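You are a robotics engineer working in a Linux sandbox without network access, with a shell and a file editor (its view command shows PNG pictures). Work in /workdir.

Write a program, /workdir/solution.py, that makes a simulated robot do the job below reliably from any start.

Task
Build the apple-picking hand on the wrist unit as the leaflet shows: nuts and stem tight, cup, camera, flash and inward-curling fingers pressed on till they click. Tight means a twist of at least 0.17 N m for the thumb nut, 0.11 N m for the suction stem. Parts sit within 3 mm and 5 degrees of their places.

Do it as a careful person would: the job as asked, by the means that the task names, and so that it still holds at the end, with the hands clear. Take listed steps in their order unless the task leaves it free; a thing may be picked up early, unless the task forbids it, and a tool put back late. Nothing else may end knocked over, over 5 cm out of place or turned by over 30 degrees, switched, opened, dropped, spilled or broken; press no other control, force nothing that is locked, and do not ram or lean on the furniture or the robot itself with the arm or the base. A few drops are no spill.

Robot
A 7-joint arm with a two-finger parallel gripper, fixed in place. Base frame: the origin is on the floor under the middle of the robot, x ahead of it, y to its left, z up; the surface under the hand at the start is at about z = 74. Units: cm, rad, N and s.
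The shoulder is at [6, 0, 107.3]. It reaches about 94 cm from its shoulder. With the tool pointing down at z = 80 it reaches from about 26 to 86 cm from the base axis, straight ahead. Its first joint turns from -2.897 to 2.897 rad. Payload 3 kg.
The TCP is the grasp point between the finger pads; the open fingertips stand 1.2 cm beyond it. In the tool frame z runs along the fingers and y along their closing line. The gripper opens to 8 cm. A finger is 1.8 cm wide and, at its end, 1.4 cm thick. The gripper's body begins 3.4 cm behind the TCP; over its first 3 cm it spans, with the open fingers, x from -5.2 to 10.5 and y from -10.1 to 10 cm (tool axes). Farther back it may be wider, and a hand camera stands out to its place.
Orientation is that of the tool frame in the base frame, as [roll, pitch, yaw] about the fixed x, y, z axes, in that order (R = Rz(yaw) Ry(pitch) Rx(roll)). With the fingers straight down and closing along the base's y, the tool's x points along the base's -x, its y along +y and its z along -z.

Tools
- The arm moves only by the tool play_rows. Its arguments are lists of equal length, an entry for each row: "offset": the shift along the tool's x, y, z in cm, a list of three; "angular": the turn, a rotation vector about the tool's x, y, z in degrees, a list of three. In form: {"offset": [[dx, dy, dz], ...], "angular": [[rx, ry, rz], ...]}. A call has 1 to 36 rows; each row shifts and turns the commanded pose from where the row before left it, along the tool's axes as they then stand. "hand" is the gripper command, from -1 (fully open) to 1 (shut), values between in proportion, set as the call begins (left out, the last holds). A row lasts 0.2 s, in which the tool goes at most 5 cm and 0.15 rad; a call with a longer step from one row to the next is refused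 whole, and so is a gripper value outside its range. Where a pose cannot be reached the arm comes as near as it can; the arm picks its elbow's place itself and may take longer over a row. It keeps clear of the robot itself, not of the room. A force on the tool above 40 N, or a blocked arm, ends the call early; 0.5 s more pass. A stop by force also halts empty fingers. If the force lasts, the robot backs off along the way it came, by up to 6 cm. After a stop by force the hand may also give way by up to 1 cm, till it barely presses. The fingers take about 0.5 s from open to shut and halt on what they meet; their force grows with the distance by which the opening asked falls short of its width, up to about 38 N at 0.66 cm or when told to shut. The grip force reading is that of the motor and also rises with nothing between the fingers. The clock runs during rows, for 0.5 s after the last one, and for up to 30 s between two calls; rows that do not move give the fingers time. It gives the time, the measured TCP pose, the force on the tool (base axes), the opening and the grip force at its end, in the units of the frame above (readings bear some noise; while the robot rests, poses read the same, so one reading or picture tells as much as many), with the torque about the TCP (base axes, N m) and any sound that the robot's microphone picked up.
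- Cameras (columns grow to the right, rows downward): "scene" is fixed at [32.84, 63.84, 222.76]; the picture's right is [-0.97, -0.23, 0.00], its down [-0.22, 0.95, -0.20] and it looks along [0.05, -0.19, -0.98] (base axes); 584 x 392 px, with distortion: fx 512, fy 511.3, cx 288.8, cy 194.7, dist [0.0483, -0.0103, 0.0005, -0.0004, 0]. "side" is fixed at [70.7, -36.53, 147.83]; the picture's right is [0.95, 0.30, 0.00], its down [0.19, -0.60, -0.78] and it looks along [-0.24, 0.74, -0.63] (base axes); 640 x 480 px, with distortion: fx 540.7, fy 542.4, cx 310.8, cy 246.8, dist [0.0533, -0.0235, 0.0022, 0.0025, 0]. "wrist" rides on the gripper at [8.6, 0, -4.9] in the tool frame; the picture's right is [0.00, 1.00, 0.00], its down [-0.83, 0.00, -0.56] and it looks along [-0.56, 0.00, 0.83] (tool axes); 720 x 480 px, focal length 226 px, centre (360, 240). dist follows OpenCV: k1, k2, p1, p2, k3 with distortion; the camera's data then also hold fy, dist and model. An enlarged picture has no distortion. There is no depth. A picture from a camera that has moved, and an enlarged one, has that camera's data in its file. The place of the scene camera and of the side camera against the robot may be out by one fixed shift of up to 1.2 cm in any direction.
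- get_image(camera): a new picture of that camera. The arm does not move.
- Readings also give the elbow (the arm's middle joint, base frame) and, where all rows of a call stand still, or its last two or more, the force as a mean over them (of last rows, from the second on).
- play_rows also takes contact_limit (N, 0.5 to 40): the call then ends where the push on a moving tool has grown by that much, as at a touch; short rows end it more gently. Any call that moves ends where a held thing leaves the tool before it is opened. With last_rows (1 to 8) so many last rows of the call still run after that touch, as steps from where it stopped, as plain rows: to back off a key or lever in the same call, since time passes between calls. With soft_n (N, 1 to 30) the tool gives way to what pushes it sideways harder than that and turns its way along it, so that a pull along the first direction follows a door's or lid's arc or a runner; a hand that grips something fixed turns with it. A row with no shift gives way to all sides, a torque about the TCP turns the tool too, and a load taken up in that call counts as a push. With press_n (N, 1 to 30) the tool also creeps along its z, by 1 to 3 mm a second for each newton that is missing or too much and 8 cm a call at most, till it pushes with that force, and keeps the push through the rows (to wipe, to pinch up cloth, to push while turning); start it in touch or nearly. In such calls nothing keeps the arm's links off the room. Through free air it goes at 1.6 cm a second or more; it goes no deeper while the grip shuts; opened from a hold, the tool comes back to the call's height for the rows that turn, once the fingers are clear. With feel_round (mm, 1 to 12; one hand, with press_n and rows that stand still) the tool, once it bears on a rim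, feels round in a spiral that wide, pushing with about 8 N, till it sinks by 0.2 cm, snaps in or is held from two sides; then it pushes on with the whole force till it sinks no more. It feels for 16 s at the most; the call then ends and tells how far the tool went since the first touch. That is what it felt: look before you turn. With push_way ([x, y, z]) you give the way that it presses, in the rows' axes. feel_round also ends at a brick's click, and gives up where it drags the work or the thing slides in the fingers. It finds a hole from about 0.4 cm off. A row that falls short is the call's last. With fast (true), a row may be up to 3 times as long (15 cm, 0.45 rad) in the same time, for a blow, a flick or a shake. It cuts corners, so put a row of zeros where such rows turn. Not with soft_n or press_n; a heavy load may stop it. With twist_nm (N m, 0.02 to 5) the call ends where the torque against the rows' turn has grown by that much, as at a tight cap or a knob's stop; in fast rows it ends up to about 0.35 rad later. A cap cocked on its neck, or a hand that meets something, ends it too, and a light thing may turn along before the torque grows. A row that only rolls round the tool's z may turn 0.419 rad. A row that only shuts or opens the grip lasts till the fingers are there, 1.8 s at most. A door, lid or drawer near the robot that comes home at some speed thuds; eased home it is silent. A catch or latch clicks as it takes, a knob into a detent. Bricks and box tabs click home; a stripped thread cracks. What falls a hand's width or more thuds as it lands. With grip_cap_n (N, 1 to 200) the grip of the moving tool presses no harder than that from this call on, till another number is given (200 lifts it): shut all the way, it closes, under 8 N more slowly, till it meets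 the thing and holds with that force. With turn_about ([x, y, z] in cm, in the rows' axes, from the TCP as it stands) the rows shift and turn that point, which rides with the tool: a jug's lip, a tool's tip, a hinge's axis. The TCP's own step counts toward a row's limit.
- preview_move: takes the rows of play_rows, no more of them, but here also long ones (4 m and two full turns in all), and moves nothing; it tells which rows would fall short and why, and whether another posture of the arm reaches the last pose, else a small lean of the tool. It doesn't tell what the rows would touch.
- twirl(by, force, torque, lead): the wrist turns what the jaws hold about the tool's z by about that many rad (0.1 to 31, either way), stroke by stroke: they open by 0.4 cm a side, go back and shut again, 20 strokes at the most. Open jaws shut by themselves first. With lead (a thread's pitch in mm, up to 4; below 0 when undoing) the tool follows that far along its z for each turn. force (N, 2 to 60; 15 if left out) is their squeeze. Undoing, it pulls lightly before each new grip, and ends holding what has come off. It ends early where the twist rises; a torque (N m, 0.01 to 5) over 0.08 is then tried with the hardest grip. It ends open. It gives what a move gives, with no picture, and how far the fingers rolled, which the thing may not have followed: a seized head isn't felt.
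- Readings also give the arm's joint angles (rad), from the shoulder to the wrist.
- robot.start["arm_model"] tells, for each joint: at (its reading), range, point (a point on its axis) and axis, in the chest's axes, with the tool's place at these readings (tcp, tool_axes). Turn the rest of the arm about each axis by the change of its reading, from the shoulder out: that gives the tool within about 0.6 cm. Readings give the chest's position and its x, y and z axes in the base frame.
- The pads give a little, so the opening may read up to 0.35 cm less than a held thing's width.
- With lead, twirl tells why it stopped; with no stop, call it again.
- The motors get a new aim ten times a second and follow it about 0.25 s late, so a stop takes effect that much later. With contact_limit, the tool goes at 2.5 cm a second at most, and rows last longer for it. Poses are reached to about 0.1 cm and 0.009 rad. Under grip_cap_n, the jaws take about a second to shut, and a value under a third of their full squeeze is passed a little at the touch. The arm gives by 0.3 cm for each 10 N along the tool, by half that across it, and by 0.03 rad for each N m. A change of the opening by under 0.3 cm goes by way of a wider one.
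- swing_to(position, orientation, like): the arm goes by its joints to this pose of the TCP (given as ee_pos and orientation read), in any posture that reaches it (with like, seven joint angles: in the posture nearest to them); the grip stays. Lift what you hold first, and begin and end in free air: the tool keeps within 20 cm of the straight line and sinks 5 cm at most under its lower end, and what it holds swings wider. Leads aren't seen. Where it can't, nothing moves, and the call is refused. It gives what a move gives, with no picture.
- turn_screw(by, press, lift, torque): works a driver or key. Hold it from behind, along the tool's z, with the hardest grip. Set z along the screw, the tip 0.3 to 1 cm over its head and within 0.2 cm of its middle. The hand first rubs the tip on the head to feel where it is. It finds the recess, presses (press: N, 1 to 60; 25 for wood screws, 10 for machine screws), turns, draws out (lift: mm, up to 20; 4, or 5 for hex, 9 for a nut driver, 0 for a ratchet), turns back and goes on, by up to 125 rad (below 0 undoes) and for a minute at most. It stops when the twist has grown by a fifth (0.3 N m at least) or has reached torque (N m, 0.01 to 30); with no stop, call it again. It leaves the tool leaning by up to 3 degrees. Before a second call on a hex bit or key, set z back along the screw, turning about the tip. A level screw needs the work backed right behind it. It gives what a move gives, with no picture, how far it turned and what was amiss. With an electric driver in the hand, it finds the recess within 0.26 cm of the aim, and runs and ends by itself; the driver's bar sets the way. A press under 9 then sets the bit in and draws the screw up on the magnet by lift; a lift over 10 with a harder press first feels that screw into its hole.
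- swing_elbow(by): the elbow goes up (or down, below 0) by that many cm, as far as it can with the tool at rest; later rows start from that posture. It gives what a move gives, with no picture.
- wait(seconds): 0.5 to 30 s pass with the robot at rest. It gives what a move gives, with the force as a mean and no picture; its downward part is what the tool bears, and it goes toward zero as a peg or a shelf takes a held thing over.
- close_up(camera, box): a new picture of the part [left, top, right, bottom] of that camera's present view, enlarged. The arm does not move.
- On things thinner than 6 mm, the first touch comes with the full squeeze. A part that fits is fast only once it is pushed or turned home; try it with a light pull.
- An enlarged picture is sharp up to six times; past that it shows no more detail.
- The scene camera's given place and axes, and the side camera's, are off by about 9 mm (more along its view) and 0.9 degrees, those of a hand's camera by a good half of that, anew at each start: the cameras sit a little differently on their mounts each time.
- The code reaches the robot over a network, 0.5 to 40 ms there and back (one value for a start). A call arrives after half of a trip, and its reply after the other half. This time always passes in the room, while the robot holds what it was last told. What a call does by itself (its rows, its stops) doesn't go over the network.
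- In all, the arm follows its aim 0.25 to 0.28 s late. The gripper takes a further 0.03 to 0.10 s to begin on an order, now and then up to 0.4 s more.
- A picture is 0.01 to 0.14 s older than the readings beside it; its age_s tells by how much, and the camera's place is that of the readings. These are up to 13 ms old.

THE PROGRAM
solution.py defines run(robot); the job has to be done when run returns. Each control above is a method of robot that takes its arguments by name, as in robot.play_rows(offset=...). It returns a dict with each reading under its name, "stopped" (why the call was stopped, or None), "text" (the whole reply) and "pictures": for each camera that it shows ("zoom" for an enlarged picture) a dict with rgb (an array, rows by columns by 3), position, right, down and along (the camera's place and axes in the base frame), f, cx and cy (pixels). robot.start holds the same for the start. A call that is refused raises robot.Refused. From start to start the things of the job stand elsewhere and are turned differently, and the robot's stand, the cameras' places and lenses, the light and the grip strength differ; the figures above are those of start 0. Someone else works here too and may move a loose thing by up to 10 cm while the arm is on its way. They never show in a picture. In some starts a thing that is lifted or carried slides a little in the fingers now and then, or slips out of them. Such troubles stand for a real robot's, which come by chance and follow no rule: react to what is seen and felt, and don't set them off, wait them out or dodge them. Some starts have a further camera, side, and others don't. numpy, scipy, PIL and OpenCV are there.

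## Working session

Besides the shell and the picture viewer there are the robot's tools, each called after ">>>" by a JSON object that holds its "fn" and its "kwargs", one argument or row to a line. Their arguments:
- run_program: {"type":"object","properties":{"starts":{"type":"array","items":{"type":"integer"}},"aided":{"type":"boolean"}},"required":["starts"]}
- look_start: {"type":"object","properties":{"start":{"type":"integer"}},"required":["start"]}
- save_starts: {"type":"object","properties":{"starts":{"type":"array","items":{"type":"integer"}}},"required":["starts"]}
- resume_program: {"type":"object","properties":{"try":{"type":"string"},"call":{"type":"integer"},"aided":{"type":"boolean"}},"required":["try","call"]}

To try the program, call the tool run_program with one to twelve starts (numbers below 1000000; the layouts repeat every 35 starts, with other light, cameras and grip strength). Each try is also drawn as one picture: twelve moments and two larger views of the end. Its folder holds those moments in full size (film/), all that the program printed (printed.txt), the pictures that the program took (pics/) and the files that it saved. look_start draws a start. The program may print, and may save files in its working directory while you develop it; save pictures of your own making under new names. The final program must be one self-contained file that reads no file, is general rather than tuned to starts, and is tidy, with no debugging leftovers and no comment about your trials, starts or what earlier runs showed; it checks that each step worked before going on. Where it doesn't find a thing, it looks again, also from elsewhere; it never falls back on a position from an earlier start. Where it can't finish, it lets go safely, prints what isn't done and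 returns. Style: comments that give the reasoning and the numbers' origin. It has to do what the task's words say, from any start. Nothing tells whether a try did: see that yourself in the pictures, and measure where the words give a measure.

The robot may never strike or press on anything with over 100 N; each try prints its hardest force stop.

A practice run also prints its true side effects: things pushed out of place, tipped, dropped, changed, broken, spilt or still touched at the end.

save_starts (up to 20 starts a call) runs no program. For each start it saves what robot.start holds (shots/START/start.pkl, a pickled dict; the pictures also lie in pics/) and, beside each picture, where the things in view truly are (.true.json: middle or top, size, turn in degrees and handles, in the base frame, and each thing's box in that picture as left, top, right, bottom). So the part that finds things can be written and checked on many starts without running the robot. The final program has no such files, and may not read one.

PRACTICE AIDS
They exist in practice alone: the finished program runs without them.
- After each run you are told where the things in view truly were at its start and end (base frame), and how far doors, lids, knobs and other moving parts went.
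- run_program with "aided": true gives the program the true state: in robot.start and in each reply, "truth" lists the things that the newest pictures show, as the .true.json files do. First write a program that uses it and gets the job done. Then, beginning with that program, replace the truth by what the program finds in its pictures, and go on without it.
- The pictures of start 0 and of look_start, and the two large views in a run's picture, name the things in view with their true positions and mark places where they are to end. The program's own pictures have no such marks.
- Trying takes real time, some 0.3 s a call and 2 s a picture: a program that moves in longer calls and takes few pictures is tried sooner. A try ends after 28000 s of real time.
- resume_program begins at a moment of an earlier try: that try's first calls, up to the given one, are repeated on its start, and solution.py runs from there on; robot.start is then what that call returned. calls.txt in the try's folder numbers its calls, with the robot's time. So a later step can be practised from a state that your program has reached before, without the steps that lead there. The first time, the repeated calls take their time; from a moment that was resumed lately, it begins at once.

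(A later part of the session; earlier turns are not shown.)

```bash
cd /workdir; cat dev/src/c_vision.py; cat dev/x_log.py dev/x_drop.py dev/odd.sh dev/show.sh dev/rv.py dev/t_plan.py dev/t_b.py
```

```text
# ---------------------------------------------------------------- seeing

# The hand camera in the tool frame, as the robot's data give it.
CAMERA_ON_TOOL = pose((8.6, 0, -4.9), rot(-34.24 * DEG * Y) @ rot(90 * DEG * Z))

# How well a pixel's class (columns) agrees with a surface's colour (rows).  Shaded steel reads
# as dark, as does the shaded side of anything; red and brass blend where they meet.
GRASS = 6                                       # a class that no part's colour agrees with
AGREEMENT = np.array([[1.0, 0.6, 0.0, 0.0, 0.2, 0.0, 0.2],
                      [0.2, 1.0, 0.0, 0.0, 0.0, 0.1, 0.0],
                      [0.0, 0.2, 1.0, 0.2, 0.0, 0.0, 0.0],
                      [0.0, 0.2, 0.2, 1.0, 0.0, 0.0, 0.0],
                      [0.1, 0.3, 0.0, 0.0, 1.0, 0.0, 0.0],
                      [0.0, 0.2, 0.0, 0.0, 0.0, 1.0, 0.0],
                      [0.8, 0.8, 0.8, 0.8, 0.8, 0.8, 0.8]], np.float32)

# The ways in which a fit may move a thing, as (shift, turn) in the base frame.
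SLIDE = np.eye(6)[[0, 1]]
LEVEL = np.eye(6)[[0, 1, 5]]
RAISED = np.eye(6)[[0, 1, 2, 5]]
FREE = np.eye(6)
BINS = 8                                        # edge directions told apart in a search
CELL = 4                                        # pixels to a cell of a view's depth map


def classify(rgb):
    """Each pixel's colour class.  The greys (table, steel) give the cast and the brightness."""
    rgb = cv2.GaussianBlur(rgb, (0, 0), 0.7) + 4
    some = rgb[::6, ::6].reshape(-1, 3)
    grey = some[(some.min(1) > 0.68 * some.max(1)) & (some.max(1) > 50) & (some.max(1) < 250)]
    if len(grey) < 50:
        grey = np.full((1, 3), 150.0)
    cast = np.median(grey / grey.mean(1, keepdims=True), axis=0)
    hue, saturation, value = cv2.split(cv2.cvtColor((rgb / cast).astype(np.float32), cv2.COLOR_RGB2HSV))
    value = value / np.percentile(grey.mean(1), 70)
    classes = np.array([RED, WARM, GRASS, GREEN, BLUE, RED], np.uint8)[np.digitize(hue, (18, 62, 125, 190, 280))]
    plain = saturation < 0.24 + 0.035 / np.maximum(value, 0.05)
    return np.where(plain, np.where(value < 0.58, DARK, PALE), classes).astype(np.uint8)


@dataclass
class Lens:
    """What calibration has found out about the hand camera."""
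    mount: np.ndarray = field(default_factory=pose)             # true pose against the given one
    offsets: list = field(default_factory=list)                 # the tool's readings against the camera's


class View:
    """A picture of the hand camera, and where it was taken from."""

    def __init__(self, picture, lens, opening, aim):
        self.lens, self.aim = lens, aim
        axes = np.array([picture[k] for k in ('right', 'down', 'along')], float)
        self.given = pose(picture['position'], rot(rotvec(axes.T)))
        self.f = picture['f']
        self.centre = np.array([picture['cx'], picture['cy']]) - 0.5      # pixels count from their middles
        self.hand = Solids(jaw_corners(max(opening - 0.1, 0)) + hand_corners()[:1])
        rgb = np.asarray(picture['rgb'], np.float32)
        self.size = np.array(rgb.shape[1::-1])
        self.classes = classify(rgb)
        # The root evens out grain and contrast between bright and dark places.
        self.tone = cv2.GaussianBlur(np.sqrt(rgb + 10), (0, 0), 0.8)
        grain = np.percentile(norm(self.tone[2:] - self.tone[:-2])[::4, ::4], 25) / 2
        self.faint = max(0.17, 5 * grain)       # the slope of an edge that counts by half
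        self._ridges = None
        self.refresh()

    def refresh(self):
        """Takes over the latest calibration."""
        given = shifted(self.given, np.mean(self.lens.offsets, axis=0))
        self.tool = given @ inv(CAMERA_ON_TOOL)
        self.pose = given @ self.lens.mount
        self.eye = self.pose[:3, 3]

    def local(self, points):
        return (points - self.eye) @ self.pose[:3, :3]

    def pixels(self, points):
        q = self.local(points)
        return self.centre + self.f * q[..., :2] / np.maximum(q[..., 2:], 0.1)

    def rays(self, pixels):
        return unit(np.c_[(pixels - self.centre) / self.f, np.ones(len(pixels))]) @ self.pose[:3, :3].T

    def scale(self, point):
        """Pixels to a cm at that point."""
        return self.f / max(self.local(point)[2], 1.0)

    def frames(self, points, border=1):
        uv = self.pixels(points)
        return ((uv >= border) & (uv <= self.size - 1 - border)).all(-1)

    def shows(self, points, others=(), border=1):
        """Which points are in the picture, hidden neither by the hand nor by those things."""
        shown = self.frames(points, border)
        screens = [(self.hand, self.tool)] + [(thing.kind.shape, thing.pose) for thing in others]
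        for solids, T in screens:
            to_eye = self.eye - points[shown]
            off_line = norm(np.cross(unit(to_eye), apply(T, solids.middle) - points[shown]))
            i = np.flatnonzero(shown)[off_line < solids.radius]
            if len(i):
                shown[i] = ~solids.hides(apply(inv(T), points[i]), apply(inv(T), self.eye))
        return shown

    def across(self, points, along):
        """The direction in the picture that crosses edges which run that way."""
        return unit(self.pixels(points + 0.01 * along) - self.pixels(points))[:, ::-1] * (1, -1)

    def crossings(self, uv, normal, reach):
        """The four strongest edges within reach on each line: their offsets in pixels and their worth."""
        steps = np.arange(-reach - 2, reach + 3, dtype=float)
        line = uv[:, None] + steps[None, :, None] * normal[:, None]
        beside = 1.5 * (normal[:, ::-1] * (1, -1))[:, None]
        tone = sum(cv2.remap(self.tone, (line + k * beside).astype(np.float32), None, cv2.INTER_LINEAR,
                             borderMode=cv2.BORDER_REPLICATE) for k in (-1, 0, 1)) / 3
        slope = norm(tone[:, 2:] - tone[:, :-2]) / 2
        a, b, c = slope[:, :-2], slope[:, 1:-1], slope[:, 2:]
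        peak = (b >= a) & (b > c) & (b > self.faint / 3)
        offset = steps[2:-2] + np.where(peak, (a - c) / 2 / np.minimum(a - 2 * b + c, -1e-9), 0)
        worth = peak * b ** 2 / (b ** 2 + self.faint ** 2) * (0.6 + 0.4 * b / (slope.max(1, keepdims=True) + 1e-6))
        best = np.argsort(-worth, axis=1)[:, :4]
        return np.take_along_axis(offset, best, 1), np.take_along_axis(worth, best, 1)

    def ridges(self, slack):
        """For each edge direction, how strong an edge lies within about slack cm of each pixel."""
        slack = int(np.clip(round(slack * self.scale(self.aim)), 1, 20))
        if self._ridges is None or self._ridges[0] != slack:
            gx, gy = (cv2.Sobel(self.tone, cv2.CV_32F, *order) / 8 for order in ((1, 0), (0, 1)))
            xx, yy, xy = (gx * gx).sum(2), (gy * gy).sum(2), (gx * gy).sum(2)
            power, angle = np.hypot(xx - yy, 2 * xy), np.arctan2(2 * xy, xx - yy) / 2
            worth = 255 * power / (power + (1.5 * self.faint) ** 2)
            disc = cv2.getStructuringElement(cv2.MORPH_ELLIPSE, (2 * slack + 1,) * 2)
            self._ridges = slack, np.array([
                cv2.dilate((worth * np.cos(angle - k * np.pi / BINS) ** 8).astype(np.uint8), disc)
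                for k in range(BINS)])
        return self._ridges[1]

    def forget(self):
        """Starts the map of how far away the known things are, with the hand alone."""
        self.refresh()
        self.depth = np.full(self.size[::-1] // CELL, np.inf, np.float32)
        self.learn(self.hand, self.tool)

    def learn(self, solids, T):
        """Enters a known thing into that map."""
        rows, columns = self.depth.shape
        uv = self.pixels(apply(T, solids.corners)) / CELL
        (u0, v0), (u1, v1) = (np.clip(c, 0, (columns, rows)).astype(int) for c in (uv.min(0), uv.max(0) + 1))
        if u1 > u0 and v1 > v0:
            grid = np.mgrid[v0:v1, u0:u1].reshape(2, -1).T[:, ::-1]
            rays = self.rays((grid + 0.5) * CELL - 0.5) @ T[:3, :3]
            eye = apply(inv(T), self.eye)[None]
            far = np.concatenate([solids.cast(eye, some) for some in np.array_split(rays, len(rays) // 2000 + 1)])
            self.depth[v0:v1, u0:u1] = np.minimum(self.depth[v0:v1, u0:u1], far.reshape(v1 - v0, -1))

    def sample(self, points):
        """Row and column of each point, and whether it is in the picture before all known things."""
        uv = np.round(self.pixels(points)).astype(int)
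        inside = ((uv >= 0) & (uv < self.size)).all(-1)
        u, v = uv[..., 0] * inside, uv[..., 1] * inside
        return v, u, inside & (norm(points - self.eye) < self.depth[v // CELL, u // CELL] + 0.5)


def edge_lines(thing, view, others, reach):
    """The thing's edge points that a view shows, and what the picture has across each of them."""
    shape, T = thing.kind.shape, thing.pose
    scale = view.scale(thing.middle)
    reach = int(np.clip(reach * scale, 3, 60))
    i = shape.edges_from(apply(inv(T), view.eye))
    i = i[::int(np.ceil(len(i) / 900)) or 1]
    i = i[view.shows(apply(T, shape.edge[i]), others, border=3)]
    if len(i) < 8:
        return None
    points = apply(T, shape.edge[i])
    normal = view.across(points, shape.along[i] @ T[:3, :3].T)
    return points, normal, reach, scale, *view.crossings(view.pixels(points), normal, reach)


def fit(thing, views, others=(), ways=LEVEL, reaches=(0.6, 0.3, 0.15), calibrate=False):
    """Moves a thing till its edges lie on those of the pictures, seeking them within each reach in turn.

    With calibrate, the camera's mount is fitted along with it.
    """
    for reach in reaches:
        rates, offsets, worths, wide, fine = [], [], [], [], []
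        for view in views:
            lines = edge_lines(thing, view, others, reach)
            if lines is None:
                continue
            points, normal, pixels, scale, offset, worth = lines
            q = view.local(points)
            # How far each point moves across its edge, in pixels, for a shift in the camera's axes.
            slant = (normal * q[:, :2]).sum(1) / q[:, 2]
            pull = np.c_[normal, -slant] * view.f / q[:, 2:]
            push = pull @ view.pose[:3, :3].T
            rate = np.c_[push, np.cross(points - thing.middle, push)] @ ways.T
            rates.append(np.c_[rate, -pull, -np.cross(q, pull)] if calibrate else rate)
            offsets.append(offset)
            worths.append(worth)
            wide.append(np.full(len(q), pixels / 2))
            fine.append(np.full(len(q), max(0.8, pixels / 6, 0.012 * scale)))   # models hold to 0.012 cm
        if not rates:
            return
        J, offset, worth, wide, fine = map(np.concatenate, (rates, offsets, worths, wide, fine))
        # Damping keeps still what the pictures leave open; a turn is weighed by the thing's size.
        stiffness = norm(ways * np.repeat((1, thing.kind.shape.radius), 3))
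        damping = np.diag(np.r_[stiffness, (1, 1, 1, 30, 30, 30)][:J.shape[1]] ** 2) * 5 / reach ** 2
        x = np.zeros(J.shape[1])
        for share in np.linspace(0, 1, 12):     # each point trusts near edges more and more
            sigma = wide ** (1 - share) * fine ** share
            weight = worth * np.exp(-((offset - (J @ x)[:, None]) / sigma[:, None]) ** 2 / 2)
            total = weight.sum(1)
            goal = (weight * offset).sum(1) / np.maximum(total, 1e-9)
            weighted = J.T * (total / (total + 0.2) / sigma ** 2)
            x = np.linalg.solve(weighted @ J + damping, weighted @ goal)
        move, middle = x[:len(ways)] @ ways, thing.middle
        thing.pose = pose(middle + move[:3], rot(move[3:])) @ pose(-middle) @ thing.pose
        if calibrate:
            views[0].lens.mount = views[0].lens.mount @ pose(x[-6:-3], rot(x[-3:]))
            for view in views:
                view.refresh()


def likeness(thing, views, others=()):
    """How well the pictures bear a thing out (0 to 1), and how many whole sights of it they hold."""
    shape, T = thing.kind.shape, thing.pose
    edges = colours = sights = 0.0
    for view in views:
        if not view.frames(thing.corners[::3]).any():
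            continue
        i = shape.faces_from(apply(inv(T), view.eye))
        points = apply(T, shape.face[i])
        shown = view.shows(points, others)
        lines = edge_lines(thing, view, others, 0.1) if shown.any() else None
        if lines is not None:
            *_, scale, offset, worth = lines
            u, v = np.round(view.pixels(points[shown])).astype(int).T
            hit = worth * np.exp(-(offset / max(1.3, 0.06 * scale)) ** 2 / 2)
            edges += shown.mean() * hit.max(1).mean()
            colours += shown.mean() * AGREEMENT[shape.colour[i[shown]], view.classes[v, u]].mean()
            sights += shown.mean()
    return (edges * colours / sights ** 2 if sights else 0.0), sights


def best_fit(kind, starts, views, others, ways, enough=1.0):
    """Fits a thing from each of those poses till one is good enough; gives the best likeness, sights and pose."""
    best = (-1.0, 0.0, None)
    for start in starts:
        trial = Thing(kind, start)
        fit(trial, views, others, ways, (0.5, 0.3, 0.15, 0.1))
        best = max(best, (*likeness(trial, views, others), trial.pose), key=lambda entry: entry[0])
        if best[0] > enough:
            break
    return best


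def matches(kind, turns, spots, views, slack):
    """Tries a kind of thing in each of those poses on each spot; gives the best for each spot.

    Edges count within slack cm.  Returns the scores and the poses.
    """
    shape = kind.shape
    scores, chosen = np.zeros(len(spots)), np.zeros(len(spots), int)
    tiles = np.unique(np.floor(spots[:, :2] / 10), axis=0, return_inverse=True)[1].ravel()
    for tile in np.unique(tiles):               # within a tile the same points show
        j = np.flatnonzero(tiles == tile)
        here, middle = spots[j, None].astype(np.float32), spots[j].mean(0)
        near = [view for view in views if view.frames(spots[j]).any()]
        for k, T in enumerate(turns):
            sums = np.zeros((4, len(j)))
            for view in near:
                e, f = shape.outlook(apply(inv(T), view.eye - middle))
                points = apply(T, np.r_[shape.edge[e], shape.face[f]])
                normal = view.across(points[:len(e)] + middle, shape.along[e] @ T[:3, :3].T)
                bins = np.round(np.arctan2(normal[:, 1], normal[:, 0]) * BINS / np.pi).astype(int) % BINS
                (ve, vf), (ue, uf), (se, sf) = (np.split(a, [len(e)], axis=1) for a in view.sample(here + points))
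                sums += ((view.ridges(slack)[bins, ve, ue] * se).mean(1) / 255, se.mean(1),
                         (AGREEMENT[shape.colour[f], view.classes[vf, uf]] * sf).mean(1), sf.mean(1))
            score = sums[0] / (sums[1] + 0.2) * sums[2] / (sums[3] + 0.2)      # a glimpse proves little
            better = score > scores[j]
            scores[j[better]], chosen[j[better]] = score[better], k
    return scores, [shifted(turns[k], spot) for k, spot in zip(chosen, spots)]


# ---- development harness (not part of the final program)
import pickle, time, traceback, os
np.set_printoptions(precision=2, suppress=True, linewidth=220)
_L = []; _calls = [0]; _t0 = time.time(); _JOB = [None]; _VIEWS = []; _CK = []
def log(*a):
    j = _JOB[0]; _L.append('[%d %.0f/%.0f] ' % (_calls[0], j.arm.reply['time_s'] if j else 0, time.time() - _t0) + ' '.join(map(str, a)))
def U(T):
    s = _JOB[0].scene
    if s is None: return T[:3, 3]
    Q = inv(s.unit.pose) @ T
    return '%s y%.1f t%.1f' % (Q[:3, 3], np.degrees(bearing_of(Q[:3, 0])), np.degrees(np.arccos(min(1, abs(Q[2, 2])))))
class _Robot:
    def __init__(s, r): s._r = r; s.start = r.start; s.Refused = r.Refused
    def __getattr__(s, n):
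        def f(**k):
            r = getattr(s._r, n)(**k); _calls[0] += 1
            if 'ee_pos' in r and n != 'close_up':
                T = pose(r['ee_pos'], Rotation.from_euler('xyz', r['orientation']).as_matrix())
                o = {a: (np.round(b, 2).tolist() if a != 'offset' else len(b)) for a, b in k.items() if a not in ('angular', 'push_way')}
                log('    .', n[:4], ' '.join('%s=%s' % (a[:4], b) for a, b in o.items()), '->', U(T), 'F', np.array(r.get('mean force', r['contact_force'])), 'Tz %.2f' % r['wrist_torque'][2],
                    'w %.2f' % r['grip_width'], 'q7 %.2f' % r['joint angles'][6], r.get('heard') or '', ('STOP ' + r['stopped'].replace('the force on the tool changed by as much as was asked', 'contact').split('; the commanded')[0]) if r['stopped'] else '', r.get('fingers rolled', ''), r.get('strokes', ''))
                if 'truth' in r and n == 'play_rows': _JOB[0].truth = r['truth']
            return r
        return f
def _wrap(cls, name, show):
    f = getattr(cls, name)
    def g(self, *a, **k):
        t = time.process_time()
        try: r = f(self, *a, **k)
        except Trouble as e: log(name, 'TROUBLE', e); raise
        log(name, show(self, r, *a, **k), '(%.0fs)' % (time.process_time() - t)); return r
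    setattr(cls, name, g)
def _plan(p):
    return '%s%s from %s grasp %s lean %.0f/%.0f cost %.1f+%.1f+%.1f open %.1f laden %d to %s' % ('' if p.seat else 'PARK ', p.thing.kind.name, U(p.thing.pose), p.grasp.pose[:3, 3], lean_of(p.pick.pose) / DEG if p.pick else -1, lean_of(p.put.pose) / DEG, p.grasp.cost, p.pick.cost if p.pick else 0, p.put.cost, p.pick.opening if p.pick else 0, len(p.pick.way_laden) if p.pick else 0, U(p.put.part))
_like = likeness; _LIKES = []
def likeness(*a, **k):
    r = _like(*a, **k); _LIKES.append(r); return r
def _likes():
    s = ' '.join('%.2f/%.1f' % x for x in _LIKES[-12:]); _LIKES.clear(); return s
_wrap(Job, 'next_plan', lambda s, r, seat: '== ' + _plan(r))
_wrap(Job, 'survey', lambda s, r: 'unit %s %.2f mount %s %s missing %s' % (s.scene.unit.place, np.degrees(bearing_of(s.scene.unit.pose[:3, 0])), s.arm.lens.mount[:3, 3], rotvec(s.arm.lens.mount[:3, :3]) * 1000, [k.name for k in s.scene.missing()]))
_wrap(Scene, 'discover', lambda s, r, *a: (_likes() and '') + 'least %.2f ' % a[-1] + '; '.join('%s %s %.2f' % (t.kind.name[-6:], U(t.pose), _like(t, a[0], s.besides(t))[0]) for t in r))
_wrap(Scene, 'rummage', lambda s, r, k, *a: '%s %s %s %s' % (k.name, r, r and U(s.things[-1].pose), _likes()))
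_wrap(Job, 'forget_moved', lambda s, r, *a: '%s %s' % ([t.kind.name for t in r], _likes()))
_wrap(Job, 'measure', lambda s, r, t, target: '%s h=%s %s d=%s %s' % (t.kind.name, r and round(r, 2), U(t.pose), (t.pose - target)[:3, 3], _likes()))
for _n in ('lower', 'press', 'turn_down', 'tighten', 'seek', 'abandon', 'park', 'finish'): _wrap(Job, _n, lambda s, r, *a: r)
_wrap(Job, 'carry', lambda s, r, p: '' if r is p else 'REPLAN ' + _plan(r))
_wrap(Job, 'take', lambda s, r, p: 'vs plan %s %s bias %s %s %s' % ((s.in_hand - inv(p.grasp.pose))[:3, 3], rotvec(s.in_hand[:3, :3] @ p.grasp.pose[:3, :3]) / DEG, (s.first_sight[2] @ s.in_hand - s.in_hand)[:3, 3], rotvec(s.first_sight[2][:3, :3]) / DEG, _likes()))
_wrap(Job, 'attempt', lambda s, r, *a: '')
def _refit(self, thing, views, f=Job.refit):
    T = thing.pose; r = f(self, thing, views); log('refit', thing.kind.name, r, (thing.pose - T)[:3, 3], '%.1f' % (apart(T, thing.pose)[1] / DEG), _likes()); return r
Job.refit = _refit
def _hold(self, plan, f=Job.check_hold):
    H = self.in_hand; _LIKES.clear()
    try: f(self, plan)
    finally: log('hold', self.held.kind.name, 'foot', (self.in_hand - H)[:3, 3], 'turn', rotvec(self.in_hand[:3, :3] @ H[:3, :3].T) / DEG, _likes())
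Job.check_hold = _hold
def _view(self, p, aim, f=Arm.view):
    j = _JOB[0]
    _VIEWS.append(dict(call=_calls[0], pic={k: (np.asarray(x, np.uint8) if k == 'rgb' else x) for k, x in p.items()}, at=self.at, width=self.width, aim=aim, held=j.in_hand if j.held else None,
                       things=[(t.kind.name, t.pose, t.loose, t is j.held) for t in j.scene.things] if j.scene else []))
    _VIEWS[-1]['pic']['rgb'] = cv2.imencode('.png', _VIEWS[-1]['pic']['rgb'])[1]
    return f(self, p, aim)
Arm.view = _view
def _state(j):
    return dict(call=_calls[0], things=[(t.kind.name, t.pose, t.loose) for t in j.scene.things], outline=j.scene.outline, mount=j.arm.lens.mount, offsets=list(j.arm.lens.offsets), aim=j.arm.aim,
                built=[j.scene.things.index(t) for _, t in j.built], model=j.arm.robot.start['arm_model'])
def _step(self, seat, f=Job.step):
    _CK.append(_state(self)); return f(self, seat)
Job.step = _step
def _init(self, robot, f=Job.__init__):
    f(self, robot); _JOB[0] = self
Job.__init__ = _init
_RESUME = None
def _resume(robot):
    ck = pickle.loads(__import__('base64').b64decode(_RESUME)); _calls[0] = ck['call']
    robot.start = dict(robot.start, arm_model=ck['model'], pictures=dict(wrist=dict(rgb=np.zeros((480, 720, 3)), f=ck['f'], cx=360, cy=240)))
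    def find(j):
        K = {k.name: k for k in PARTS + (UNIT, LEAFLET, PEG_BOARD)}; T = [Thing(K[n], p, l) for n, p, l in ck['things']]
        j.scene = Scene(T[0]); j.scene.things = T; j.scene.outline = ck['outline']; j.planner = Planner(j.scene, j.arm)
        j.arm.lens.mount = ck['mount']; j.arm.lens.offsets = ck['offsets']; j.arm.aim = ck['aim']; j.skip = list(ck['built']); j.left = ck.get('steps', 99)
    def step(j, seat, f=Job.step):
        if j.skip: j.built.append((seat, j.scene.things[j.skip.pop(0)])); return True
        j.left -= 1
        return j.left >= 0 and f(j, seat)
    Job.find_the_unit = find; Job.survey = lambda j: None; Job.step = step
def run(robot, f=run):
    robot = _Robot(robot)
    if _RESUME: _resume(robot)
    try: f(robot)
    except BaseException: log(traceback.format_exc()); print(traceback.format_exc()[-600:])
    finally:
        open('log.txt', 'w').write('\n'.join(_L) + '\n'); j = _JOB[0]
        pickle.dump(dict(views=_VIEWS, ck=_CK, mount=j.arm.lens.mount, offsets=j.arm.lens.offsets, f=robot.start['pictures']['wrist']['f'], things=[(t.kind.name, t.pose, t.loose) for t in j.scene.things] if j.scene else []), open('dev.pkl', 'wb'))
        print('robot %.0f s, real %.0f s, cpu %.0f s, %d calls, %d pictures' % (j.arm.reply['time_s'], time.time() - _t0, time.process_time(), _calls[0], len(_VIEWS)))

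# ---- practice only: lets go of chosen parts over the unit, to try the recovery
_DROPS = %s
_done = set()
def _truth(j, name):
    r = j.arm.robot.get_image(camera='scene'); t = r.get('truth', []); t = t['things'] if isinstance(t, dict) else t
    return ['%%s y%%s t%%s' %% (apply(inv(j.scene.unit.pose), x['centre']), x['yaw'], x['tilt']) for x in t if x['name'] == name]
def _carry(self, plan, f=Job.carry):
    key = min(_DROPS, key=lambda k: norm(np.array(k) - self.scene.unit.place[:2])); n = len(self.built)
    if n in _DROPS[key] and n not in _done and plan.seat:
        _done.add(n); rng = np.random.default_rng(int(key[0] * 10) + n); arm = self.arm
        goal = shifted(plan.put.part, rng.uniform(2, 8) * heading(rng.uniform(0, TURN)) + (self.scene.unit.place - plan.put.part[:3, 3]))
        self.travel(goal @ inv(self.in_hand)); arm.rest(4, opening=8.0); arm.rest(5, opening=0.0)
        log('DROPPED', plan.thing.kind.name, 'from', U(arm.at @ self.in_hand), 'to', _truth(self, plan.thing.kind.name))
        raise Trouble('dropped on purpose')
    return f(self, plan)
Job.carry = _carry
def _step2(self, seat, f=Job.step):
    if not f(self, seat):
        log('GAVE UP', seat.kind.name); self.built.append((seat, self.scene.unit))
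    return True
Job.step = _step2
def _seek(self, kind, near=None, f=Job.seek):
    self.fails = getattr(self, 'fails', {}); k = (kind.name, len(self.built))
    if self.fails.get(k, 0) >= 1: return False
    r = f(self, kind, near); self.fails[k] = self.fails.get(k, 0) + (not r); return r
Job.seek = _seek
#!/bin/bash
# odd.sh RUN: only the lines of a run's log that show something out of the ordinary
W=400 /workdir/dev/show.sh $1 | grep -v -E 'YAWS|hold .* foot \[0. 0. 0.\]|measure .* h=-?0\.[01]|measure thumb nut h=0\.[56]|measure suction stem h=0\.[345]|\] (attempt|abandon|finish|seek True|tighten True)|discover least 0.[45]. \(' | python3 -c "
import sys,re
for l in sys.stdin:
    l=l.rstrip().replace('stopped while ','').split('; the commanded')[0]
    m=re.search(r'take vs plan \[(.*?)\] \[(.*?)\] bias .*\] (.*) \(',l)
    if m and max(abs(float(x)) for x in m[1].split())<0.2 and max(abs(float(x)) for x in m[2].split())<2.5 and float(m[3].split()[-1].split('/')[0])>0.6: continue
    if re.search(r'next_plan == (?!PARK).* t0.0 grasp .* lean (0/0|15/15) ',l): continue
    if 'discover' in l and int(l[1:].split()[0])<32: l=l.split('least')[0]+' lowest '+' '.join(sorted(re.findall(r't[\d.]+ (0\.\d\d)',l))[:3])
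    print(re.sub(r'/\d+\]',']',l,count=1)[:${W:-190}])
"
#!/bin/bash
# show.sh RUN [from to]: summary lines of a run's log, or all lines between two calls
L=$(ls -d /workdir/runs/$1*/ | tail -1)log.txt
if [ -z "$2" ]; then grep -v '     \. ' $L | grep -v -E '\] (carry|attempt|lower True|press True|turn_down True|park None)  ?\(|forget_moved \[\]|refit .* True' | sed 's/  */ /g' | cut -c1-${W:-210}
else awk -v a=$2 -v b=$3 '{n=substr($1,2)+0; if(n>=a&&n<=b) print}' $L | sed 's/  */ /g' | cut -c1-${W:-210}; fi
"""Replays a dev run's pictures: load(run) -> (data, lens, list of (record, View maker))"""
from dbg import *
K={k.name:k for k in PARTS+(UNIT,LEAFLET,PEG_BOARD)}
class Run:
    def __init__(s,run):
        s.d=pickle.load(open(sorted(glob.glob(f'/workdir/runs/{run}*/dev.pkl'))[-1],'rb')); s.rec=s.d['views']
        s.lens=Lens(s.d['mount'].copy(),list(s.d['offsets']))
    def view(s,i):
        r=s.rec[i]; p=dict(r['pic'],rgb=cv2.imdecode(r['pic']['rgb'],1)); return View(p,s.lens,r['width'],r['aim'])
    def at(s,call): return min(range(len(s.rec)),key=lambda i:abs(s.rec[i]['call']-call))
    def things(s,i): return [Thing(K[n],p.copy(),l) for n,p,l,h in s.rec[i]['things']]
    def surveyed(s): return [Thing(K[n],p.copy(),l) for n,p,l in s.d['ck'][0]['things']]
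from dbg import *
U=pickle.load(open('dev/units.pkl','rb'))
KIND={k.name:k for k in PARTS+(PEG_BOARD,UNIT,LEAFLET)}
class R: pass
def scene_of(st):
    r=R(); r.start=pickle.load(open(f'/workdir/shots/{st}/start.pkl','rb')); arm=Arm(r)
    if os.path.exists(f'dev/scene{st}.pkl') and st!=0:
        sc=pickle.load(open(f'dev/scene{st}.pkl','rb')); S=Scene(Thing(UNIT,sc[0][1])); S.outline=sc[-1]
        S.things+=[Thing(KIND[n],T,KIND[n] in PARTS) for n,T in sc[1:-1]]; return S,arm
    S=Scene(Thing(UNIT,U[st] if st else pose((44.57,44.58,74),yaw=-45*DEG))); S.things.append(Thing(LEAFLET,S.unit.pose@pose((5,22.5,0))))
    S.outline=ConvexHull(apply(S.unit.pose,box(-55,55,-26,34,0,1))[:,:2]).equations
    for t in truth(st):
        k=KIND.get(t['name'])
        if k is None: continue
        T=pose(yaw=(t['yaw']+(150 if k is COVER else 0))*DEG)
        if t['tilt']>20: T=T@k.rest(X if st==11 else -X)
        c=np.array(t['centre'])-apply(T,k.shape.middle if k is not COVER else np.zeros(3)); c[2]=t['foot_top_z'][0]
        S.things.append(Thing(k,shifted(T,c),k in PARTS))
    return S,arm
if __name__=='__main__':
  for st in map(int,sys.argv[1:]):
    S,arm=scene_of(st); P=Planner(S,arm); t0=time.time(); out=[]
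    for seat in seats():
        target=S.unit.pose@seat.pose
        for n in range(5):
            t1=time.time()
            thing=min((t for t in S.of_kind(seat.kind) if t.loose),key=lambda t:norm(t.place-S.unit.place))
            plan=P.next_transfer(thing,seat,target)
            if plan is None: out.append(f'FAIL {seat.kind.name} {thing.place} r={norm(thing.place[:2]-[6,0]):.0f} u={apply(inv(S.unit.pose),thing.place)}'); thing.loose=False; thing.pose=target; break
            tl=[np.degrees(np.arccos(min(1,-e.pose[2,2]))) for e in (plan.pick,plan.put)]; c=plan.grasp.cost+plan.pick.cost+plan.put.cost
            if c>5 or not plan.seat or time.time()-t1>8: out.append('%s%s g%.1f c%.1f+%.1f+%.1f t%.0f/%.0f%s %.0fs'%('' if plan.seat else 'PARK ',plan.thing.kind.name.split()[-1],plan.grasp.pose[2,3],plan.grasp.cost,plan.pick.cost,plan.put.cost,*tl,' slide'*(len(plan.pick.way_laden)>1),time.time()-t1))
            plan.thing.pose=target if plan.seat else plan.put.part
            if plan.seat: plan.thing.loose=False; break
        else: out.append('LOOP '+seat.kind.name); thing.loose=False; thing.pose=target
    print(st,'%.0fs'%(time.time()-t0),' | '.join(out),flush=True)
from rv import *
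ims=[]
for a in sys.argv[1:]:
    run,calls=a.split(':'); R=Run(run)
    for c in calls.split(','):
        i=R.at(int(c)); r=R.rec[i]; T=R.things(i); h=[t for t,x in zip(T,r['things']) if x[3]]
        v=R.view(i)
        im=overlay([v],h,None,w=460)[0]; cv2.putText(im,'%s %d w%.2f'%(run,r['call'],r['width']),(3,14),0,0.5,(0,255,255),1); ims.append(im)
sheet(ims,'/tmp/o.png',4)
```

```bash
cd /workdir; ls runs | tail -30; dev/odd.sh 015_start15 | head -60
```

```text
001_start0
003_start0
004_start0
005_start0
006_start0
007_start0
008_start0
009_start0
009_start2
009_start3
009_start6
010_start0
011_start0
012_start0
013_start1
013_start6
014_start11
014_start19
014_start2
014_start4
015_start10
015_start13
015_start15
015_start16
015_start17
015_start3
[26 40] discover  lowest 0.73 0.79 0.79
[26 40] discover  lowest 0.77
[26 40] survey unit [72.98 -5. 74.02] -89.99 mount [-0.03 0.47 -0.37] [-8.41 -8.85 -0.53] missing [] (122s)
[63 148] hold knuckle block foot [-0.04 -0. 0.22] turn [ 0. 0.32 -0. ] 0.71/1.0 0.77/1.0
[67 152] carry REPLAN knuckle block from [0.08 3.76 8.87] y89.9 t0.3 grasp [0.88 0. 3.12] lean -1/0 cost 0.0+0.0+0.1 open 0.0 laden 0 to [0. 3.8 5.8] y90.0 t0.0 (1s)
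[98 212] measure knuckle block h=-0.2 [-3.13 -1.84 5.8 ] y-150.4 t0.0 d=[ 0.06 -0.16 0. ] 0.72/0.8 0.47/0.9 0.43/0.9 (0s)
[98 212] next_plan TROUBLE no knuckle block can be reached
[98 212] next_plan TROUBLE no knuckle block can be reached
[98 212] next_plan TROUBLE no knuckle block can be reached
[98 212] next_plan TROUBLE no knuckle block can be reached
[98 212] next_plan TROUBLE no knuckle block can be reached
[98 212] next_plan TROUBLE no knuckle block can be reached
[98 212] next_plan TROUBLE no knuckle block can be reached
[98 212] next_plan TROUBLE no knuckle block can be reached
[98 212] next_plan TROUBLE no knuckle block can be reached
[98 212] next_plan TROUBLE no knuckle block can be reached
[98 212] next_plan TROUBLE no knuckle block can be reached
[98 212] next_plan TROUBLE no knuckle block can be reached
[98 212] next_plan TROUBLE no knuckle block can be reached
[98 212] next_plan TROUBLE no knuckle block can be reached
[98 212] next_plan TROUBLE no knuckle block can be reached
[98 212] next_plan TROUBLE no knuckle block can be reached
[98 212] GAVE UP knuckle block
[121 276] next_plan == thumb nut from [14.5 17.83 0. ] y90.0 t0.0 grasp [-0.3 0. 2.32] lean 30/30 cost 0.2+4.0+2.4 open 4.0 laden 1 to [4.16 2.4 8.63] y150.0 t0.0 (2s)
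[135 297] hold thumb nut foot [-0.07 -0. 0.03] turn [-0. -0.28 -0. ] 0.79/1.0 0.79/1.0
[314 522] tighten 0.18750000000000003 (1s)
[316 526] turn_down False (1s)
[321 530] turn_down TROUBLE coming down: the arm falls short
[330 544] take TROUBLE reaching in: stopped in row 19: the force on the tool changed by as much as was asked
[344 559] take TROUBLE lifting: stopped in row 1: the force on the tool changed by as much as was asked
[344 559] next_plan == thumb nut from [4.14 2.38 8.04] y-165.7 t0.1 grasp [0. 0. 1.8] lean 0/0 cost 0.0+1.2+0.1 open 4.0 laden 1 to [4.16 2.4 8.63] y75.0 t0.0 (1s)
[358 578] take TROUBLE lifting: stopped in row 1: the force on the tool changed by as much as was asked
[358 578] next_plan == thumb nut from [4.16 2.43 8.04] y29.4 t0.1 grasp [0. 0. 1.8] lean 0/0 cost 0.0+1.3+0.1 open 4.0 laden 1 to [4.16 2.4 8.63] y75.0 t0.0 (1s)
[372 593] take TROUBLE lifting: stopped in row 1: the force on the tool changed by as much as was asked
[372 593] next_plan == thumb nut from [4.19 2.42 8.04] y-0.5 t0.2 grasp [0. 0. 1.8] lean 0/0 cost 0.0+1.8+0.1 open 4.0 laden 1 to [4.16 2.4 8.63] y75.0 t0.0 (1s)
[386 610] take TROUBLE lifting: stopped in row 1: the force on the tool changed by as much as was asked
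[386 610] next_plan == thumb nut from [4.14 2.44 8.04] y74.4 t0.2 grasp [0. 0. 2.1] lean 0/0 cost 0.1+1.7+0.2 open 3.2 laden 1 to [4.16 2.4 8.63] y-135.0 t0.0 (1s)
[400 629] take TROUBLE lifting: stopped in row 1: the force on the tool changed by as much as was asked
[400 629] next_plan == thumb nut from [4.17 2.34 8.04] y-120.8 t0.3 grasp [0. 0. 2.7] lean 0/0 cost 0.6+2.3+0.1 open 3.2 laden 1 to [4.16 2.4 8.63] y150.0 t0.0 (1s)
[414 646] take TROUBLE lifting: stopped in row 1: the force on the tool changed by as much as was asked
[414 646] next_plan == thumb nut from [4.13 2.41 8.04] y118.9 t0.5 grasp [0. 0. 2.7] lean 1/0 cost 0.6+2.5+0.1 open 4.0 laden 1 to [4.16 2.4 8.63] y150.0 t0.0 (1s)
[428 668] take TROUBLE lifting: stopped in row 1: the force on the tool changed by as much as was asked
[428 668] next_plan == thumb nut from [4.17 2.41 8.04] y-91.1 t0.3 grasp [0. 0. 2.7] lean 0/0 cost 0.6+4.1+0.1 open 4.0 laden 1 to [4.16 2.4 8.63] y150.0 t0.0 (3s)
[442 686] take TROUBLE lifting: stopped in row 1: the force on the tool changed by as much as was asked
[442 686] next_plan == thumb nut from [4.13 2.38 8.05] y164.1 t0.3 grasp [0. 0. 2.7] lean 0/0 cost 0.6+4.2+0.2 open 4.0 laden 1 to [4.16 2.4 8.63] y90.0 t0.0 (2s)
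[456 703] take TROUBLE lifting: stopped in row 1: the force on the tool changed by as much as was asked
[456 703] next_plan == thumb nut from [4.15 2.41 8.05] y-165.9 t0.6 grasp [0. 0. 2.7] lean 1/0 cost 0.6+4.2+0.2 open 4.0 laden 1 to [4.16 2.4 8.63] y90.0 t0.0 (3s)
[470 723] take TROUBLE lifting: stopped in row 1: the force on the tool changed by as much as was asked
[470 723] next_plan == thumb nut from [4.1 2.42 8.05] y29.5 t0.6 grasp [0. 0. 2.7] lean 1/0 cost 0.6+4.3+0.2 open 4.0 laden 1 to [4.16 2.4 8.63] y90.0 t0.0 (2s)
[484 740] take TROUBLE lifting: stopped in row 1: the force on the tool changed by as much as was asked
[484 740] next_plan == thumb nut from [4.19 2.39 8.04] y-0.3 t0.8 grasp [0. 0. 2.7] lean 1/0 cost 0.6+4.4+0.2 open 4.0 laden 1 to [4.16 2.4 8.63] y90.0 t0.0 (3s)
[498 762] take TROUBLE lifting: stopped in row 1: the force on the tool changed by as much as was asked
[498 762] next_plan == thumb nut from [4.15 2.38 8.04] y-135.4 t0.5 grasp [0. 0. 2.7] lean 1/0 cost 0.6+4.6+0.2 open 4.0 laden 1 to [4.16 2.4 8.63] y90.0 t0.0 (3s)
[512 783] take TROUBLE lifting: stopped in row 1: the force on the tool changed by as much as was asked
[512 783] next_plan == thumb nut from [4.15 2.41 8.04] y59.4 t0.7 grasp [0. 0. 2.7] lean 1/0 cost 0.6+5.1+0.2 open 4.0 laden 1 to [4.16 2.4 8.63] y90.0 t0.0 (2s)
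[526 799] take TROUBLE lifting: stopped in row 1: the force on the tool changed by as much as was asked
[526 799] GAVE UP thumb nut
[526 799] next_plan == thumb nut from [4.13 2.39 8.04] y89.5 t0.7 grasp [0. 0. 2.1] lean 1/0 cost 0.1+5.4+0.0 open 3.2 laden 1 to [-4.16 2.4 8.63] y135.0 t0.0 (3s)
[540 817] take TROUBLE lifting: stopped in row 1: the force on the tool changed by as much as was asked
[540 817] next_plan == thumb nut from [4.13 2.42 8.04] y119.4 t0.8 grasp [0. 0. 1.8] lean 1/0 cost 0.0+5.7+0.1 open 4.0 laden 1 to [-4.16 2.4 8.63] y135.0 t0.0 (3s)Traceback (most recent call last):
  File "<string>", line 9, in <module>
    print(re.sub(r'/\d+\]',']',l,count=1)[:190])
    ~~~~~^^^^^^^^^^^^^^^^^^^^^^^^^^^^^^^^^^^^^^^
BrokenPipeError: [Errno 32] Broken pipe
```

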